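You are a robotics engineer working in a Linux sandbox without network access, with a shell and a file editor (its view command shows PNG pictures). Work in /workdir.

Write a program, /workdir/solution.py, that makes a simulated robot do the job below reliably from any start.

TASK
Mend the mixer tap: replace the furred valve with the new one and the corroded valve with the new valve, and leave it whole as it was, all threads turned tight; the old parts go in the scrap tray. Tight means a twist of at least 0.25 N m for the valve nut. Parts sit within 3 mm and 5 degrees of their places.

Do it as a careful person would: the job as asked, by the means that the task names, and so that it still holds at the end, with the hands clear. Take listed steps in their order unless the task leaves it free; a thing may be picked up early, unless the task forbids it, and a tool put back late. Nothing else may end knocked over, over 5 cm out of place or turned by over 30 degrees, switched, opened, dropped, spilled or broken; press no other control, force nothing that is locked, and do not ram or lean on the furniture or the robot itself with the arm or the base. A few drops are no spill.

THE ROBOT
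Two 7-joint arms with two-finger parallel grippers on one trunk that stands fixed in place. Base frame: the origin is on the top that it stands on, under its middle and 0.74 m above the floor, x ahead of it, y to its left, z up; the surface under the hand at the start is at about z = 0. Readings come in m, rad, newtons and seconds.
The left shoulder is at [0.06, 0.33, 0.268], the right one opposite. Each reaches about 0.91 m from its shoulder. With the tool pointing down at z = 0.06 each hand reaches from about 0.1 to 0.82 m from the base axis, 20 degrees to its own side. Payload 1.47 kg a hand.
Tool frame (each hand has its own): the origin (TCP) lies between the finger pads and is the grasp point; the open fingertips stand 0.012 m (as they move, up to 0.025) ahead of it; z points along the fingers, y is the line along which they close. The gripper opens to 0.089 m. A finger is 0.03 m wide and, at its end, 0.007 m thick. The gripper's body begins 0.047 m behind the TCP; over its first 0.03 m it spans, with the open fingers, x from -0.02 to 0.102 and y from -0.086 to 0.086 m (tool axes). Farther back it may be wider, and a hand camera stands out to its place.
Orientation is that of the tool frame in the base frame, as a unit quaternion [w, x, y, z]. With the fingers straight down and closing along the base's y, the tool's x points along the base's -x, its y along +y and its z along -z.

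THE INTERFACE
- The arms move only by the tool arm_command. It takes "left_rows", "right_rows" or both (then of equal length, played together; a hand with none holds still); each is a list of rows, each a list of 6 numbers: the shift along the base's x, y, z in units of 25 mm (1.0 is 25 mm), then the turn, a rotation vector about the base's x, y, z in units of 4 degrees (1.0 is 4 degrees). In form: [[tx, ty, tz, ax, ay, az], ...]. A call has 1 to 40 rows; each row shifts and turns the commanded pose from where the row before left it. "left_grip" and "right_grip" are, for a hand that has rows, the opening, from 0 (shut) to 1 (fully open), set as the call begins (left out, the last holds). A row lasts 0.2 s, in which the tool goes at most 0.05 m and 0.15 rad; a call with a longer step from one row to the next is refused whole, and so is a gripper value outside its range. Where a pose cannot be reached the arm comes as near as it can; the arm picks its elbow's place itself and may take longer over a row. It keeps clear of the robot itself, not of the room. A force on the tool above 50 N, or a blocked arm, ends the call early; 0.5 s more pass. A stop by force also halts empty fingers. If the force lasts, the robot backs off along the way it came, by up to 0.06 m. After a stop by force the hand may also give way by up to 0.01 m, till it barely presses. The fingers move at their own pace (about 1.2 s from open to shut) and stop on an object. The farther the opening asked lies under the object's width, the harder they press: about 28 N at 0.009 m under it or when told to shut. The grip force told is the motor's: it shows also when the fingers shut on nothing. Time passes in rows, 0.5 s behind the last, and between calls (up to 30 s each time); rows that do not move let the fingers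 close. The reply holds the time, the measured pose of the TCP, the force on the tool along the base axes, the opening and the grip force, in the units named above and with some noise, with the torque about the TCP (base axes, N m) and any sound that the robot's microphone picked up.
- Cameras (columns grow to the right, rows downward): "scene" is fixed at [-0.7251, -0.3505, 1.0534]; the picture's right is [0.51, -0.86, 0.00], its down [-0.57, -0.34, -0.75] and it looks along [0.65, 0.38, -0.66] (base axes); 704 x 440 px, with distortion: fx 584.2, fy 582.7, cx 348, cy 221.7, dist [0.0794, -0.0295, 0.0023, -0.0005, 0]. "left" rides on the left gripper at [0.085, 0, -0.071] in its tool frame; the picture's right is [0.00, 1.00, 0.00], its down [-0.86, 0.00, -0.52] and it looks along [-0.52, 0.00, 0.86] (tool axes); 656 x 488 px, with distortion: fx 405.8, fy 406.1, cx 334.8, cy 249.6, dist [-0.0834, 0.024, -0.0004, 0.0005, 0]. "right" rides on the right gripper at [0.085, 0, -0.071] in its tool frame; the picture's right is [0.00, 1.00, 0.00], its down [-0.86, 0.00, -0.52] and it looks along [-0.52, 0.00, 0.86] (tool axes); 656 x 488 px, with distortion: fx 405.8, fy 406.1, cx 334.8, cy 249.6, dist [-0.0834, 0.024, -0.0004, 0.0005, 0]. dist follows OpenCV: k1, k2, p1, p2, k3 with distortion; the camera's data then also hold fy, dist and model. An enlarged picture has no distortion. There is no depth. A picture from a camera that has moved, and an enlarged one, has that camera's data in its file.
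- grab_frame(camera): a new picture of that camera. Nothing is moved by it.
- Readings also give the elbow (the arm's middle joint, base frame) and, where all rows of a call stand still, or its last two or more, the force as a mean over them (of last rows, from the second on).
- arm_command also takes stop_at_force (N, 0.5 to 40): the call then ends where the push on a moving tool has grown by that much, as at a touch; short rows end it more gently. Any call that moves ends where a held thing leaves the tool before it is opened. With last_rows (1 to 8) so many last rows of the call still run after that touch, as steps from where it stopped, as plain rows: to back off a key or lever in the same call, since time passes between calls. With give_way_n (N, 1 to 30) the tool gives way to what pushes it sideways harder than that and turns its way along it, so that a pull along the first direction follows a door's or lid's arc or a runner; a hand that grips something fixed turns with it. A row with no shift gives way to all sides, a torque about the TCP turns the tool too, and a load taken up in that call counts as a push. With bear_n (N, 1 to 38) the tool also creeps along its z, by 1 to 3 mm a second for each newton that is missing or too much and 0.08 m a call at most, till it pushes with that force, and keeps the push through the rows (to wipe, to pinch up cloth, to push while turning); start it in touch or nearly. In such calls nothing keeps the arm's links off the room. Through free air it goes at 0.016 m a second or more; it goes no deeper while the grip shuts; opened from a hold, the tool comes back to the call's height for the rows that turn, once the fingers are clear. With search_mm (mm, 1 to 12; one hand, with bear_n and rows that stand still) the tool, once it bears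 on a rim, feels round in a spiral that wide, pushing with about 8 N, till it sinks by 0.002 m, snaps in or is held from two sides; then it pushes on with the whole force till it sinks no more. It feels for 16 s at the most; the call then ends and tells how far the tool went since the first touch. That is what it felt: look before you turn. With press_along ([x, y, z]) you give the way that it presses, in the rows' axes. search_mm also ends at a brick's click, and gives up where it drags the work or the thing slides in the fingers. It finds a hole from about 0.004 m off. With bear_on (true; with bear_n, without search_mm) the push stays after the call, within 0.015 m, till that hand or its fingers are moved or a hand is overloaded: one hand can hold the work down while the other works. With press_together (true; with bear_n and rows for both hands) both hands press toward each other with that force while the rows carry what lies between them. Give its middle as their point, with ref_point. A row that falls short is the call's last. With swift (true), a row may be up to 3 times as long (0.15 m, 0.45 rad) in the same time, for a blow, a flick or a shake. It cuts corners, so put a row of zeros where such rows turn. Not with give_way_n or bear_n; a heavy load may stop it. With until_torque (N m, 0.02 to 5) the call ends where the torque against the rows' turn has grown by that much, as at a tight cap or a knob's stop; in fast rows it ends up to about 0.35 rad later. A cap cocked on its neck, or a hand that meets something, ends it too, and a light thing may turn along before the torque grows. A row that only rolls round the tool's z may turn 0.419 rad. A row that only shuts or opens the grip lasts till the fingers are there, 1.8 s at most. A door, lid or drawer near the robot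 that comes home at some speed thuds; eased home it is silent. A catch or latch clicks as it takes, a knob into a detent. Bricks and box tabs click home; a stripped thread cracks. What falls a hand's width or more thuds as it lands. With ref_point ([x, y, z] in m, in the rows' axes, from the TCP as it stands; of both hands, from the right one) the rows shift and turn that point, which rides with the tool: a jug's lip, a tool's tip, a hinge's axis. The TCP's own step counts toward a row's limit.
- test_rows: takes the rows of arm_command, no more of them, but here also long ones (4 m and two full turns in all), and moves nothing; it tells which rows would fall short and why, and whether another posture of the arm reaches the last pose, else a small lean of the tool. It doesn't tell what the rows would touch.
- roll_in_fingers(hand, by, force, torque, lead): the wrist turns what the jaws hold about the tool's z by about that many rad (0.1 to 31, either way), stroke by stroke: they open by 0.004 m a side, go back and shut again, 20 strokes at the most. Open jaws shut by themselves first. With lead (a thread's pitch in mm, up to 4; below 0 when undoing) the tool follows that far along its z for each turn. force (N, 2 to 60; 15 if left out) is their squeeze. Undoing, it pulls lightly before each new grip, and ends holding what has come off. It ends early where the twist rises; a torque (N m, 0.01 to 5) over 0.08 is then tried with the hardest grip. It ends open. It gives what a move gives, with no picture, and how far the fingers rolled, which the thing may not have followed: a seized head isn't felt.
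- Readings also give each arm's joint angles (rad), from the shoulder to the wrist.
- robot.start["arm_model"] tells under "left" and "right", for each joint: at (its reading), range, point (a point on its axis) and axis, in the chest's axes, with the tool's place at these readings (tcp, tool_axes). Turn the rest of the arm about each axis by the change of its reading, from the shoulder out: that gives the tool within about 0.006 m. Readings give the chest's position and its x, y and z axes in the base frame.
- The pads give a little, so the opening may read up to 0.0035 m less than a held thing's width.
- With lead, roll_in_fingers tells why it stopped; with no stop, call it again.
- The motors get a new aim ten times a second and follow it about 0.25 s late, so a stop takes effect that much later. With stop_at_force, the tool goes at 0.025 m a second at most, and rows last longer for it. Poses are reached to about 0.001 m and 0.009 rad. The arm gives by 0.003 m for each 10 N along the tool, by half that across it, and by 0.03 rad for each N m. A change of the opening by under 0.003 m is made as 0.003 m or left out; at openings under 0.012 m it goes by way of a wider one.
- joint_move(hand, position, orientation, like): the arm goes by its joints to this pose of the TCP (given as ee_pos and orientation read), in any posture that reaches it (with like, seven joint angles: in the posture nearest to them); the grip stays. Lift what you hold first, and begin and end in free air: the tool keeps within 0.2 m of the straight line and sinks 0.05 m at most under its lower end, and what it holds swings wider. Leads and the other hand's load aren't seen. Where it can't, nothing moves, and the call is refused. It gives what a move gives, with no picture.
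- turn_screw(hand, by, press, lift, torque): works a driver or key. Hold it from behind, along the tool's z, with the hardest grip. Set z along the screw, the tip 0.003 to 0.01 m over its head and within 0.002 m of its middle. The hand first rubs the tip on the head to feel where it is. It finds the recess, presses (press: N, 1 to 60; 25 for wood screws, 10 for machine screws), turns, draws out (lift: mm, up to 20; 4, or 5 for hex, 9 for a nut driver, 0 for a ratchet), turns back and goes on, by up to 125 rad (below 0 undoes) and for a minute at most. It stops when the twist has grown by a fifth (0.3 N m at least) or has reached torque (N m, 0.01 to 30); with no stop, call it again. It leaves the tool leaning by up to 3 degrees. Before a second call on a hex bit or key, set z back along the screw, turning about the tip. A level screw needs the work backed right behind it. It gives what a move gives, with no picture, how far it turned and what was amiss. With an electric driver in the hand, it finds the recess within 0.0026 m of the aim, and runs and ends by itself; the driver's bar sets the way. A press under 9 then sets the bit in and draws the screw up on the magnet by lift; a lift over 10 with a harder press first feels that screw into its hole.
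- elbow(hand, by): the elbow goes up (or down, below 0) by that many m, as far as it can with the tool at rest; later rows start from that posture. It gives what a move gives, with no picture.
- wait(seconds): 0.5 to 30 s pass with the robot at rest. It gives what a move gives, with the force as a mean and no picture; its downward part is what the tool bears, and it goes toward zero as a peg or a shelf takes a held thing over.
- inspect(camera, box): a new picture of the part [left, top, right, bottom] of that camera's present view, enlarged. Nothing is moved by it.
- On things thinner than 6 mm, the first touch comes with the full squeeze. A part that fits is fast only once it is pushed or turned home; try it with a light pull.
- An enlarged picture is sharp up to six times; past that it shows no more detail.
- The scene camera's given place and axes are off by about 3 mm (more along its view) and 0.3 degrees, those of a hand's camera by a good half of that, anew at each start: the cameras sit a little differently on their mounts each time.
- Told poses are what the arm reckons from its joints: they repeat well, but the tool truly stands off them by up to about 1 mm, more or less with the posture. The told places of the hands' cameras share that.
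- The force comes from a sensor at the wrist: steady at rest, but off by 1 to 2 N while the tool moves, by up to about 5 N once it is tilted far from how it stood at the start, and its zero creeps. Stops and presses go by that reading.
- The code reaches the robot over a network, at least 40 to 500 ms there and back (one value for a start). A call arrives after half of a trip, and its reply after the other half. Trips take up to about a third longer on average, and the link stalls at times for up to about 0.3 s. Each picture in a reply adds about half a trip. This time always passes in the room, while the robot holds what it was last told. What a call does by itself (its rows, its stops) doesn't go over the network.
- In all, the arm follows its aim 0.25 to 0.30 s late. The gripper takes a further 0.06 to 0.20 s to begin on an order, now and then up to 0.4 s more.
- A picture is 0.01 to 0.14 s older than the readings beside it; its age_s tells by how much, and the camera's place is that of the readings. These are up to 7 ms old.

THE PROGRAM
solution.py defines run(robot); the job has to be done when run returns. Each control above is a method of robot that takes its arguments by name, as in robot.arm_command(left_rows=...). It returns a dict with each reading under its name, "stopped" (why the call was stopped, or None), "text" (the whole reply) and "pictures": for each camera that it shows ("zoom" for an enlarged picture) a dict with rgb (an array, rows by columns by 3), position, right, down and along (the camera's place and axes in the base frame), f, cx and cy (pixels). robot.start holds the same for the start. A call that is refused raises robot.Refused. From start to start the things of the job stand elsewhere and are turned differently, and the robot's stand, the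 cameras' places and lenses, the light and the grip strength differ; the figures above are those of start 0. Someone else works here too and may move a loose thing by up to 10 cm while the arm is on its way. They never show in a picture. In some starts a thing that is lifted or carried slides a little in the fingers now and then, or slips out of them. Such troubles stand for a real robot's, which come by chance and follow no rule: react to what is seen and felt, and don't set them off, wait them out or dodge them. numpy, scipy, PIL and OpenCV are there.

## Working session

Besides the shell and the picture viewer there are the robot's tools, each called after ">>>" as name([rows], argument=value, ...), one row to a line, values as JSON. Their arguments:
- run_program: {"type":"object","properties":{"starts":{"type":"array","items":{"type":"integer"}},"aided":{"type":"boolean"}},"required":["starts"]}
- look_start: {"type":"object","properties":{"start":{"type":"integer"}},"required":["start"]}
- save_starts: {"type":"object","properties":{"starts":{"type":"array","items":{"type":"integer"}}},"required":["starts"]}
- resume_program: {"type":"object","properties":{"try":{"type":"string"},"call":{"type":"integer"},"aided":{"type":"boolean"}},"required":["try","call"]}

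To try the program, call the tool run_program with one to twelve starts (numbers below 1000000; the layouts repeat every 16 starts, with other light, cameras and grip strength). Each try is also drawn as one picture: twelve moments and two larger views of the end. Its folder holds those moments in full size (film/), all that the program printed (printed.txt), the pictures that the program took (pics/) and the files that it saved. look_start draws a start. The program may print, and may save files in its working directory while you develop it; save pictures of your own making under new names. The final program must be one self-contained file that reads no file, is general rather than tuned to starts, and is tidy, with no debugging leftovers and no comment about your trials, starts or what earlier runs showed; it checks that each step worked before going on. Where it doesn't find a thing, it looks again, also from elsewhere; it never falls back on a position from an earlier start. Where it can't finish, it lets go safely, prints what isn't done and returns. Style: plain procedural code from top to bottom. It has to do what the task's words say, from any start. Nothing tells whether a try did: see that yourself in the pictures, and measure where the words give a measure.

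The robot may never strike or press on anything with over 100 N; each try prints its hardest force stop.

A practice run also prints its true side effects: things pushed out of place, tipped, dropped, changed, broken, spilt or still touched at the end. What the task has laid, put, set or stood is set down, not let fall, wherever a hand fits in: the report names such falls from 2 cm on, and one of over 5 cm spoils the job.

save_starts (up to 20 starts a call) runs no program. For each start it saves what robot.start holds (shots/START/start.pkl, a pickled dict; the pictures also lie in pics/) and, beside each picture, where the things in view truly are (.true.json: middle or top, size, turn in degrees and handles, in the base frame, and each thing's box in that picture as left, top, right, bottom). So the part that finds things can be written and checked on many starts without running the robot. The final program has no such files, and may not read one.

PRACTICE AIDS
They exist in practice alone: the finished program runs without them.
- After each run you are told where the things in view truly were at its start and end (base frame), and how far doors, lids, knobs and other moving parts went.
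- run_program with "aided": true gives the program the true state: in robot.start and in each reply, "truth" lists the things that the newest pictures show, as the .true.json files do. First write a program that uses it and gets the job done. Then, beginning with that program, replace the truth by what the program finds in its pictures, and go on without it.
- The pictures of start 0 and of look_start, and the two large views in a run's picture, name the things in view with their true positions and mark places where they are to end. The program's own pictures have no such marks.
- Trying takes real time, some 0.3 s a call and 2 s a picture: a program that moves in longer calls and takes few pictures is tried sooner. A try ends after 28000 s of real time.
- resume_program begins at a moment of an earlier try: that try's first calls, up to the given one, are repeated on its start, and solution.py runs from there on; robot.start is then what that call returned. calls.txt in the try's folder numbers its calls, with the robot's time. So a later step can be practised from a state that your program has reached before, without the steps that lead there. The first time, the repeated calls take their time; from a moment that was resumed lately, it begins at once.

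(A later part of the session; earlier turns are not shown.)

```bash
cd /workdir && sed -n '136,$p' runs/021_start3/printed.txt | cut -c1-190 | grep -v '^\s*$' | head -150
```

```text
  172 r 300 32 [0.3899 0.1597 0.1780 75 -0] j3 0.53 F[-0.4, -0.1, -0.7] Tz -0.01 op 0.0388 g 28 travel<park<strip 
  173 pic right snap<park<strip
  174 r 302 4 [0.3901 0.1608 0.0751 75 0] j3 0.47 F[-0.2, 0.1, -0.5] Tz 0.00 op 0.0388 g 27 straight<park<strip 
  175 r 307 20 [0.3903 0.1605 0.0290 75 0] j3 0.43 F[-0.1, 0.5, 0.5] Tz 0.00 op 0.0388 g 28 feel_down<set_down<park<strip stopped in row 19 (right hand): the force on the tool changed by as 
  176 r 308 1 [0.3901 0.1600 0.0288 75 -0] j3 0.43 F[-0.3, 0.0, 0.3] Tz 0.01 op 0.0540 g 0 set_jaws<let_go<set_down<park 
  177 r 310 3 [0.3899 0.1603 0.0902 75 -0] j3 0.48 F[-0.4, -0.1, 0.0] Tz 0.00 op 0.0540 g 0 straight<set_down<park<strip 
  179 r 315 14 [0.2544 0.0402 0.2283 60 0] j3 0.52 F[-0.3, 0.2, 0.2] Tz 0.01 op 0.0320 g 0 travel<go_over<pull_off<scrap 
  180 r 321 27 [0.2547 0.0405 0.1428 60 0] j3 0.55 F[-0.4, 0.2, 0.2] Tz 0.00 op 0.0320 g 0 feel_down<close_on<pull_off<scrap 
  181 r 322 1 [0.2547 0.0405 0.1420 60 0] j3 0.55 F[-0.4, 0.3, 0.1] Tz 0.00 op 0.0320 g 0 straight<settle<close_on<pull_off 
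  182 r 323 1 [0.2556 0.0415 0.1417 60 0] j3 0.55 F[-0.4, 0.1, 0.2] Tz 0.00 op 0.0320 g 0 straight<settle<close_on<pull_off 
  183 r 324 1 [0.2547 0.0406 0.1417 60 0] j3 0.55 F[-0.3, 0.1, 0.0] Tz 0.00 op 0.0320 g 0 straight<settle<close_on<pull_off 
  184 r 326 1 [0.2547 0.0408 0.1428 60 0] j3 0.55 F[-0.5, 0.1, 0.1] Tz 0.00 op 0.0159 g 28 set_jaws<close_on<pull_off<scrap 
  185 pic right _inhand<pull_off<scrap
   INHAND gripped hot old valve true mid [-0.5  0.7 21.8] thought [ 0.2  0.  21.8] tilt 0 furred valve
  186 r 328 4 [0.2547 0.0404 0.1540 60 0] j3 0.54 F[-0.3, 0.2, -0.3] Tz 0.00 op 0.0159 g 28 straight<pull_off<scrap 
  187 r 330 7 [0.2541 0.0412 0.2355 60 0] j3 0.52 F[-0.3, 0.0, -0.4] Tz 0.00 op 0.0159 g 28 straight<pull_off<scrap 
  189 r 334 8 [0.1778 -0.1046 0.2789 60 0] j3 0.31 F[-0.4, 0.3, -0.1] Tz 0.00 op 0.0159 g 28 travel<see_tray<scrap 
  190 r 335 JM [0.2740 -0.1912 0.2802 40 -0] j3 0.01 F[-0.2, -0.1, -0.7] Tz 0.00 op 0.0159 g 28 travel<see_tray<scrap 
  191 r 337 JM [0.3137 -0.3460 0.2801 15 0] j3 -0.01 F[-0.5, 0.0, -0.5] Tz 0.00 op 0.0159 g 28 travel<see_tray<scrap 
  193 r 339 4 [0.3143 -0.3449 0.2278 15 -0] j3 -0.00 F[-0.5, 0.0, -0.4] Tz 0.00 op 0.0159 g 28 travel<see_tray<scrap 
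  194 pic right snap<see_tray<scrap
  196 r 342 8 [0.3119 -0.3475 0.1039 15 0] j3 -0.03 F[-0.4, -0.1, -0.6] Tz 0.00 op 0.0159 g 28 travel<carry_over<scrap 
  197 pic right _inhand<scrap
   INHAND arrived hot old valve true mid [-0.8 -0.6 21.9] thought [ 0.2  0.  21.8] tilt 0 furred valve
  198 r 347 20 [0.3119 -0.3476 0.0590 15 -0] j3 -0.02 F[-0.7, -0.1, 0.5] Tz 0.00 op 0.0159 g 28 feel_down<set_down<scrap stopped in row 18 (right hand): the force on the tool changed by as m
  199 r 348 1 [0.3118 -0.3476 0.0590 15 -0] j3 -0.02 F[-0.4, 0.0, 0.0] Tz 0.00 op 0.0316 g 0 set_jaws<let_go<set_down<scrap 
  200 r 350 3 [0.3120 -0.3477 0.1458 15 0] j3 -0.03 F[-0.2, -0.2, -0.3] Tz -0.01 op 0.0316 g 0 straight<set_down<scrap 
  202 r 354 8 [0.4117 -0.3540 0.2799 15 -0] j3 -0.02 F[-0.4, 0.0, 0.0] Tz 0.01 op 0.0316 g 0 travel<go_over<pick_up<fetch 
  203 r 357 JM [0.3571 -0.1389 0.2797 105 -0] j3 0.01 F[-0.3, -0.2, 0.1] Tz 0.01 op 0.0316 g 0 travel<go_over<pick_up<fetch 
  204 r 359 JM [0.1829 0.0003 0.2793 -165 -0] j3 0.02 F[-0.1, 0.0, 0.0] Tz 0.00 op 0.0316 g 0 travel<go_over<pick_up<fetch 
  206 r 361 6 [0.1843 0.0005 0.1416 -165 0] j3 0.02 F[-0.3, 0.1, -0.1] Tz 0.01 op 0.0316 g 0 travel<go_over<pick_up<fetch 
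  207 pic right snap<pick_up<fetch<fit
   FIT new valve [0.1807 0.0018 0.    ] score 0.82 truth ('new valve', [0.181, 0.001, 0.033], 0)
  208 r 363 1 [0.1807 0.0020 0.1406 -165 0] j3 0.03 F[-0.1, 0.1, -0.4] Tz -0.01 op 0.0316 g 0 straight<pick_up<fetch<fit 
  209 r 369 27 [0.1807 0.0013 0.0542 -165 0] j3 0.04 F[-0.3, 0.1, 0.1] Tz 0.00 op 0.0316 g 0 feel_down<close_on<pick_up<fetch 
  210 r 370 1 [0.1802 0.0027 0.0545 -165 0] j3 0.04 F[-0.3, 0.0, 0.1] Tz 0.01 op 0.0316 g 0 straight<settle<close_on<pick_up 
  211 r 371 1 [0.1812 0.0015 0.0533 -164 -0] j3 0.04 F[-0.3, -0.1, 0.0] Tz 0.00 op 0.0316 g 0 straight<settle<close_on<pick_up 
  212 r 372 1 [0.1810 0.0014 0.0541 -165 0] j3 0.04 F[-0.3, 0.1, 0.1] Tz 0.00 op 0.0316 g 0 straight<settle<close_on<pick_up 
  213 r 373 1 [0.1800 0.0021 0.0541 -165 -0] j3 0.05 F[-0.3, 0.0, 0.1] Tz 0.00 op 0.0316 g 0 straight<settle<close_on<pick_up 
  214 r 375 1 [0.1801 0.0021 0.0541 -165 -0] j3 0.05 F[-0.3, 0.1, 0.0] Tz 0.00 op 0.0159 g 27 set_jaws<close_on<pick_up<fetch 
  215 pic right _inhand<pick_up<fetch<fit
   INHAND gripped new valve true mid [-0.8 -0.2 21.1] thought [-0.4 -0.  21.1] tilt 0 new valve
  216 r 377 2 [0.1805 0.0023 0.0994 -165 0] j3 0.05 F[-0.4, 0.0, -0.5] Tz 0.01 op 0.0159 g 28 straight<pick_up<fetch<fit 
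  218 r 383 27 [0.2553 0.0411 0.2348 61 -0] j3 0.35 F[-0.5, -0.1, -0.4] Tz 0.00 op 0.0159 g 28 travel<carry_over<put_on<fit 
  219 pic right _inhand<put_on<fit
   INHAND arrived new valve true mid [-1.   0.3 20.8] thought [-0.4 -0.  21.1] tilt 0 new valve
  220 r 385 1 [0.2552 0.0408 0.2347 61 -0] j3 0.35 F[-0.4, 0.0, -0.4] Tz 0.00 op 0.0159 g 28 straight<settle<put_on<fit 
  221 r 386 1 [0.2543 0.0415 0.2348 61 -0] j3 0.35 F[-0.4, -0.1, -0.3] Tz 0.00 op 0.0159 g 28 straight<settle<put_on<fit 
  222 r 387 1 [0.2560 0.0415 0.2346 61 -0] j3 0.35 F[-0.5, -0.1, -0.4] Tz 0.00 op 0.0159 g 28 straight<settle<put_on<fit 
  223 r 388 1 [0.2541 0.0412 0.2352 61 0] j3 0.35 F[-0.3, 0.0, -0.3] Tz 0.00 op 0.0159 g 28 straight<settle<put_on<fit 
  224 r 393 23 [0.2556 0.0413 0.1707 60 -0] j3 0.37 F[-0.3, 0.0, -0.2] Tz 0.00 op 0.0159 g 28 feel_down<put_on<fit 
  225 r 394 1 [0.2548 0.0420 0.1718 60 -0] j3 0.37 F[-0.4, -0.1, -0.4] Tz 0.00 op 0.0159 g 28 straight<settle<put_on<fit 
  226 r 396 1 [0.2551 0.0416 0.1711 60 -0] j3 0.37 F[-0.5, -0.1, -0.3] Tz 0.00 op 0.0159 g 28 straight<settle<put_on<fit 
  227 r 400 16 [0.2551 0.0418 0.1421 61 -0] j3 0.38 F[-1.3, -1.9, 6.3] Tz 0.02 op 0.0159 g 28 feel_down<put_on<fit 
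  228 r 402 1 [0.2551 0.0418 0.1420 61 -0] j3 0.38 F[-0.5, 0.1, 0.0] Tz 0.01 op 0.0316 g 0 set_jaws<let_go<fit 
  229 r 404 4 [0.2543 0.0414 0.2317 61 0] j3 0.36 F[-0.4, 0.2, 0.2] Tz -0.01 op 0.0316 g 0 straight<fit 
  231 r 409 15 [0.3901 0.1609 0.0899 75 0] j3 0.28 F[-0.2, 0.1, 0.3] Tz 0.00 op 0.0548 g 0 travel<go_over<pick_up<fetch 
  232 pic right snap<pick_up<fetch<fit
   FIT hot nut [0.3898 0.16   0.    ] score 1.04 truth ('valve nut', [0.39, 0.16, 0.008], 0)
  233 r 410 1 [0.3910 0.1603 0.0903 75 -0] j3 0.28 F[-0.3, 0.1, 0.4] Tz 0.01 op 0.0548 g 0 straight<pick_up<fetch<fit 
  234 r 416 22 [0.3894 0.1603 0.0294 75 -0] j3 0.26 F[-0.4, 0.0, 0.2] Tz 0.01 op 0.0548 g 0 feel_down<close_on<pick_up<fetch 
  235 r 417 1 [0.3904 0.1598 0.0294 75 0] j3 0.26 F[-0.6, 0.1, 0.1] Tz 0.00 op 0.0548 g 0 straight<settle<close_on<pick_up 
  236 r 418 1 [0.3894 0.1604 0.0282 75 0] j3 0.26 F[-0.4, -0.1, 0.2] Tz 0.00 op 0.0548 g 0 straight<settle<close_on<pick_up 
  237 r 419 1 [0.3901 0.1598 0.0294 75 0] j3 0.26 F[-0.5, -0.2, 0.1] Tz 0.00 op 0.0548 g 0 straight<settle<close_on<pick_up 
  238 r 421 1 [0.3900 0.1598 0.0294 75 0] j3 0.26 F[-0.4, -0.1, 0.3] Tz 0.00 op 0.0388 g 27 set_jaws<close_on<pick_up<fetch 
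  239 pic right _inhand<pick_up<fetch<fit
   INHAND gripped hot nut true mid [ 0.2 -0.1 21.4] thought [ 0.2  0.  21.6] tilt 0 valve nut
  240 r 423 2 [0.3888 0.1593 0.0731 75 -0] j3 0.28 F[-0.4, -0.1, -0.5] Tz 0.01 op 0.0388 g 27 straight<pick_up<fetch<fit 
  242 r 431 34 [0.2550 0.0413 0.2115 -155 0] j3 0.67 F[-0.3, -0.2, -0.4] Tz 0.01 op 0.0388 g 27 travel<carry_over<put_on<screw_on 
  243 pic right _inhand<put_on<screw_on<fit
   INHAND arrived hot nut true mid [ 0.1 -0.2 21.5] thought [ 0.2  0.  21.6] tilt 0 valve nut
  244 r 437 22 [0.2549 0.0415 0.1505 -154 0] j3 0.69 F[-0.4, 0.1, -0.7] Tz 0.01 op 0.0388 g 27 feel_down<put_on<screw_on<fit 
  245 r 438 1 [0.2552 0.0415 0.1505 -155 0] j3 0.70 F[-0.5, -0.2, -0.6] Tz 0.01 op 0.0388 g 27 straight<settle<put_on<screw_on 
  246 r 439 1 [0.2548 0.0406 0.1504 -155 -0] j3 0.69 F[-0.4, -0.2, -0.7] Tz 0.00 op 0.0388 g 28 straight<settle<put_on<screw_on 
  247 r 440 1 [0.2548 0.0405 0.1503 -155 -0] j3 0.69 F[-0.4, -0.1, -0.6] Tz 0.01 op 0.0388 g 27 straight<settle<put_on<screw_on 
  248 r 441 1 [0.2554 0.0414 0.1496 -155 0] j3 0.70 F[-0.5, 0.0, -0.4] Tz 0.00 op 0.0388 g 27 straight<settle<put_on<screw_on 
  249 r 444 14 [0.2558 0.0405 0.1380 -155 0] j3 0.69 F[0.1, -0.8, 0.3] Tz -0.02 op 0.0388 g 27 feel_down<put_on<screw_on<fit stopped in row 12 (right hand): the force on the tool changed by 
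  250 r 448 17 [0.2545 0.0409 0.1370 -40 -0] j3 0.82 F[-2.5, -3.9, 3.7] Tz 0.03 op 0.0388 g 28 turn<screw_on<fit 
  251 r 450 1 [0.2544 0.0409 0.1370 -40 -0] j3 0.82 F[-0.5, 0.0, 0.0] Tz 0.00 op 0.0460 g 0 set_jaws<regrip_nut<screw_on<fit 
  252 r 453 12 [0.2551 0.0413 0.1357 -155 0] j3 0.63 F[-0.4, 0.0, -0.2] Tz 0.00 op 0.0460 g 0 turn<regrip_nut<screw_on<fit 
  253 r 454 1 [0.2552 0.0411 0.1369 -155 -0] j3 0.63 F[-0.5, -0.1, 0.0] Tz 0.00 op 0.0460 g 0 straight<regrip_nut<screw_on<fit 
  254 r 456 1 [0.2553 0.0403 0.1367 -155 -0] j3 0.63 F[1.5, -1.8, 0.4] Tz 0.03 op 0.0388 g 27 set_jaws<regrip_nut<screw_on<fit 
  255 r 463 22 [0.2547 0.0403 0.1357 -40 -0] j3 0.74 F[0.5, 1.3, -2.5] Tz -0.03 op 0.0388 g 27 turn<screw_on<fit 
  256 r 465 1 [0.2545 0.0404 0.1377 -40 0] j3 0.74 F[-0.4, 0.1, 0.0] Tz 0.01 op 0.0460 g 0 set_jaws<regrip_nut<screw_on<fit 
  257 r 469 12 [0.2554 0.0403 0.1374 -155 -0] j3 0.57 F[-0.4, 0.2, 0.1] Tz 0.01 op 0.0460 g 0 turn<regrip_nut<screw_on<fit 
  258 r 470 1 [0.2544 0.0410 0.1351 -155 0] j3 0.57 F[-0.3, 0.0, 0.0] Tz 0.01 op 0.0460 g 0 straight<regrip_nut<screw_on<fit 
  259 r 472 1 [0.2548 0.0401 0.1348 -155 -0] j3 0.57 F[1.4, -1.9, 0.2] Tz 0.05 op 0.0388 g 27 set_jaws<regrip_nut<screw_on<fit 
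  260 r 477 22 [0.2552 0.0400 0.1340 -40 0] j3 0.68 F[2.7, -0.4, 0.0] Tz 0.05 op 0.0388 g 28 turn<screw_on<fit 
  261 r 478 1 [0.2541 0.0404 0.1350 -40 0] j3 0.68 F[-0.3, 0.1, 0.1] Tz 0.01 op 0.0460 g 0 set_jaws<regrip_nut<screw_on<fit 
  262 r 482 12 [0.2543 0.0412 0.1347 -154 0] j3 0.54 F[-0.3, 0.2, 0.0] Tz 0.01 op 0.0460 g 0 turn<regrip_nut<screw_on<fit 
  263 r 483 1 [0.2543 0.0412 0.1346 -155 0] j3 0.54 F[-0.2, 0.2, -0.1] Tz 0.00 op 0.0460 g 0 straight<regrip_nut<screw_on<fit 
  264 r 485 1 [0.2554 0.0401 0.1348 -155 0] j3 0.54 F[1.6, -1.5, 0.3] Tz -0.01 op 0.0388 g 27 set_jaws<regrip_nut<screw_on<fit 
  265 r 490 22 [0.2547 0.0406 0.1336 -40 -0] j3 0.64 F[-1.2, -2.1, -0.1] Tz 0.04 op 0.0388 g 28 turn<screw_on<fit 
  266 r 492 1 [0.2550 0.0411 0.1341 -40 -0] j3 0.64 F[-0.3, 0.4, 0.0] Tz 0.01 op 0.0460 g 0 set_jaws<regrip_nut<screw_on<fit 
  267 r 495 12 [0.2551 0.0415 0.1348 -155 -0] j3 0.52 F[-0.5, 0.6, 0.5] Tz 0.01 op 0.0460 g 0 turn<regrip_nut<screw_on<fit 
  268 r 496 1 [0.2542 0.0402 0.1327 -155 -0] j3 0.53 F[-0.4, 0.4, -0.1] Tz 0.01 op 0.0460 g 0 straight<regrip_nut<screw_on<fit 
  269 r 499 1 [0.2543 0.0400 0.1329 -155 -0] j3 0.53 F[0.2, -0.8, 0.3] Tz -0.01 op 0.0388 g 28 set_jaws<regrip_nut<screw_on<fit 
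  270 r 502 22 [0.2550 0.0403 0.1322 108 0] j3 0.56 F[-0.2, -1.6, 1.2] Tz -0.11 op 0.0388 g 28 turn<screw_on<fit stopped in row 11 (right hand): the torque grew by the amount asked; the comm
  271 r 503 1 [0.2545 0.0407 0.1322 108 0] j3 0.56 F[-0.4, 0.3, -0.2] Tz 0.01 op 0.0460 g 0 set_jaws<screw_on<fit 
  272 r 504 1 [0.2544 0.0407 0.1323 108 -0] j3 0.56 F[-0.3, 0.3, -0.2] Tz 0.01 op 0.0460 g 0 set_jaws<regrip_nut<screw_on<fit 
  273 r 505 2 [0.2545 0.0406 0.1322 83 -0] j3 0.57 F[-0.2, 0.3, -0.1] Tz 0.01 op 0.0460 g 0 turn<regrip_nut<screw_on<fit 
  274 r 506 1 [0.2552 0.0415 0.1334 82 -0] j3 0.57 F[-0.1, 0.2, -0.2] Tz 0.01 op 0.0460 g 0 straight<regrip_nut<screw_on<fit 
  275 r 508 1 [0.2551 0.0414 0.1333 82 -0] j3 0.57 F[0.0, 0.4, -0.2] Tz -0.10 op 0.0388 g 27 set_jaws<regrip_nut<screw_on<fit 
  276 r 510 2 [0.2551 0.0414 0.1333 82 -0] j3 0.57 F[0.3, 0.0, -0.1] Tz -0.04 op 0.0388 g 27 turn<screw_on<fit 
  277 r 511 2 [0.2552 0.0414 0.1333 82 -0] j3 0.57 F[0.0, 0.4, -0.2] Tz 0.07 op 0.0388 g 27 turn<screw_on<fit 
  278 r 512 2 [0.2552 0.0413 0.1333 81 -0] j3 0.57 F[-0.5, 0.3, 0.1] Tz 0.19 op 0.0388 g 27 turn<screw_on<fit 
  279 r 514 2 [0.2552 0.0413 0.1333 80 -0] j3 0.57 F[-0.3, 0.2, -0.1] Tz 0.14 op 0.0388 g 28 turn<screw_on<fit 
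  280 r 515 2 [0.2552 0.0414 0.1333 80 -0] j3 0.57 F[-0.2, 0.0, -0.1] Tz 0.06 op 0.0388 g 27 turn<screw_on<fit 
  281 r 516 2 [0.2552 0.0414 0.1333 79 -0] j3 0.57 F[-0.5, 0.1, 0.1] Tz 0.17 op 0.0388 g 27 turn<screw_on<fit 
  282 r 517 2 [0.2552 0.0414 0.1333 78 -0] j3 0.57 F[0.2, -0.2, 0.1] Tz 0.16 op 0.0388 g 27 turn<screw_on<fit 
  283 r 518 2 [0.2552 0.0414 0.1333 77 -0] j3 0.57 F[0.2, -0.2, 0.2] Tz 0.18 op 0.0388 g 27 turn<screw_on<fit 
  284 r 520 2 [0.2552 0.0414 0.1333 77 -0] j3 0.57 F[-0.3, -0.2, 0.5] Tz 0.37 op 0.0388 g 27 turn<screw_on<fit 
nut: 3.0 turns, 0.37 N m
  285 r 521 1 [0.2553 0.0414 0.1332 77 -0] j3 0.57 F[-0.3, 0.0, 0.1] Tz 0.01 op 0.0540 g 0 set_jaws<screw_on<fit 
  286 r 523 3 [0.2551 0.0409 0.2105 77 -0] j3 0.55 F[-0.2, 0.3, -0.1] Tz 0.01 op 0.0540 g 0 straight<screw_on<fit 
  288 r 525 3 [0.2692 0.0686 0.2194 76 0] j3 0.56 F[-0.4, 0.0, -0.2] Tz 0.00 op 0.0633 g 0 travel<go_over<pick_up<fetch 
  289 r 527 JM [0.1129 0.1170 0.2198 60 0] j3 0.11 F[-0.4, 0.0, -0.1] Tz 0.01 op 0.0633 g 0 travel<go_over<pick_up<fetch 
  291 r 530 8 [0.1207 0.1702 0.1057 60 -0] j3 0.04 F[-0.5, 0.1, 0.0] Tz 0.01 op 0.0633 g 0 travel<go_over<pick_up<fetch 
  292 pic right snap<pick_up<fetch<fit
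   FIT hot shroud [0.1187 0.1701 0.    ] score 0.82 truth ('tap shroud', [0.119, 0.169, 0.015], 0)
  293 r 531 1 [0.1180 0.1702 0.1058 60 0] j3 0.04 F[-0.6, 0.2, -0.1] Tz 0.01 op 0.0633 g 0 straight<pick_up<fetch<fit 
  294 r 537 25 [0.1188 0.1701 0.0292 60 -0] j3 0.05 F[-0.3, 0.3, -0.3] Tz 0.01 op 0.0633 g 0 feel_down<close_on<pick_up<fetch 
  295 r 539 1 [0.1187 0.1700 0.0290 60 -0] j3 0.05 F[-0.3, -0.1, 0.0] Tz 0.01 op 0.0467 g 27 set_jaws<close_on<pick_up<fetch 
  296 pic right _inhand<pick_up<fetch<fit
   INHAND gripped hot shroud true mid [ 0.2  0.3 14. ] thought [ 0.2 -0.  13.7] tilt 0 tap shroud
  297 r 541 2 [0.1182 0.1697 0.0738 60 0] j3 0.06 F[-0.4, -0.2, -1.0] Tz 0.00 op 0.0467 g 28 straight<pick_up<fetch<fit 
  298 test right hand would fall short: row 7 (row 7: the arm would meet the other arm; short by 0.02 m and 0.0 rad; another posture of the arm reaches the last pose)
  299 test right hand would fall short: row 7 (row 7: the arm would meet the other arm; short by 0.02 m and 0.0 rad; another posture of the arm reaches the last pose)
  300 test right hand would fall short: row 7 (row 7: the arm would meet the other arm; short by 0.02 m and 0.0 rad; no clear posture reaches the last pose from here; it does with the tool t
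  301 test right hand would fall short: row 7 (row 7: the arm would meet the other arm; short by 0.02 m and 0.0 rad; another posture of the arm reaches the last pose)
  302 test right hand would fall short: row 7 (row 7: the arm would meet the other arm; short by 0.02 m and 0.0 rad; another posture of the arm reaches the last pose)
  303 test right hand would fall short: row 7 (row 7: the arm would meet the other arm; short by 0.02 m and 0.0 rad; no clear posture reaches the last pose from here; it does with the tool t
  304 test right hand would fall short: row 7 (row 7: the arm would meet the other arm; short by 0.02 m and 0.0 rad; another posture of the arm reaches the last pose)
  305 test right hand would fall short: row 7 (row 7: the arm would meet the other arm; short by 0.02 m and 0.0 rad; no clear posture reaches the last pose from here; it does with the tool t
  306 test right hand would fall short: row 7 (row 7: the arm would meet the other arm; short by 0.02 m and 0.0 rad; another posture of the arm reaches the last pose)
  307 test right hand would fall short: row 7 (row 7: the arm would meet the other arm; short by 0.02 m and 0.0 rad; another posture of the arm reaches the last pose)
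  308 test right hand would fall short: row 7 (row 7: the arm would meet the other arm; short by 0.02 m and 0.0 rad; another posture of the arm reaches the last pose)
  309 test right hand would fall short: row 7 (row 7: the arm would meet the other arm; short by 0.02 m and 0.0 rad; no clear posture reaches the last pose from here; it does with the tool t
  310 pic right _inhand<put_on<fit
   INHAND arrived hot shroud true mid [ 0.6  0.5 13.8] thought [ 0.2 -0.  13.7] tilt 0 tap shroud
not finished: the column cannot be reached with the hot shroud
cpu 8
```

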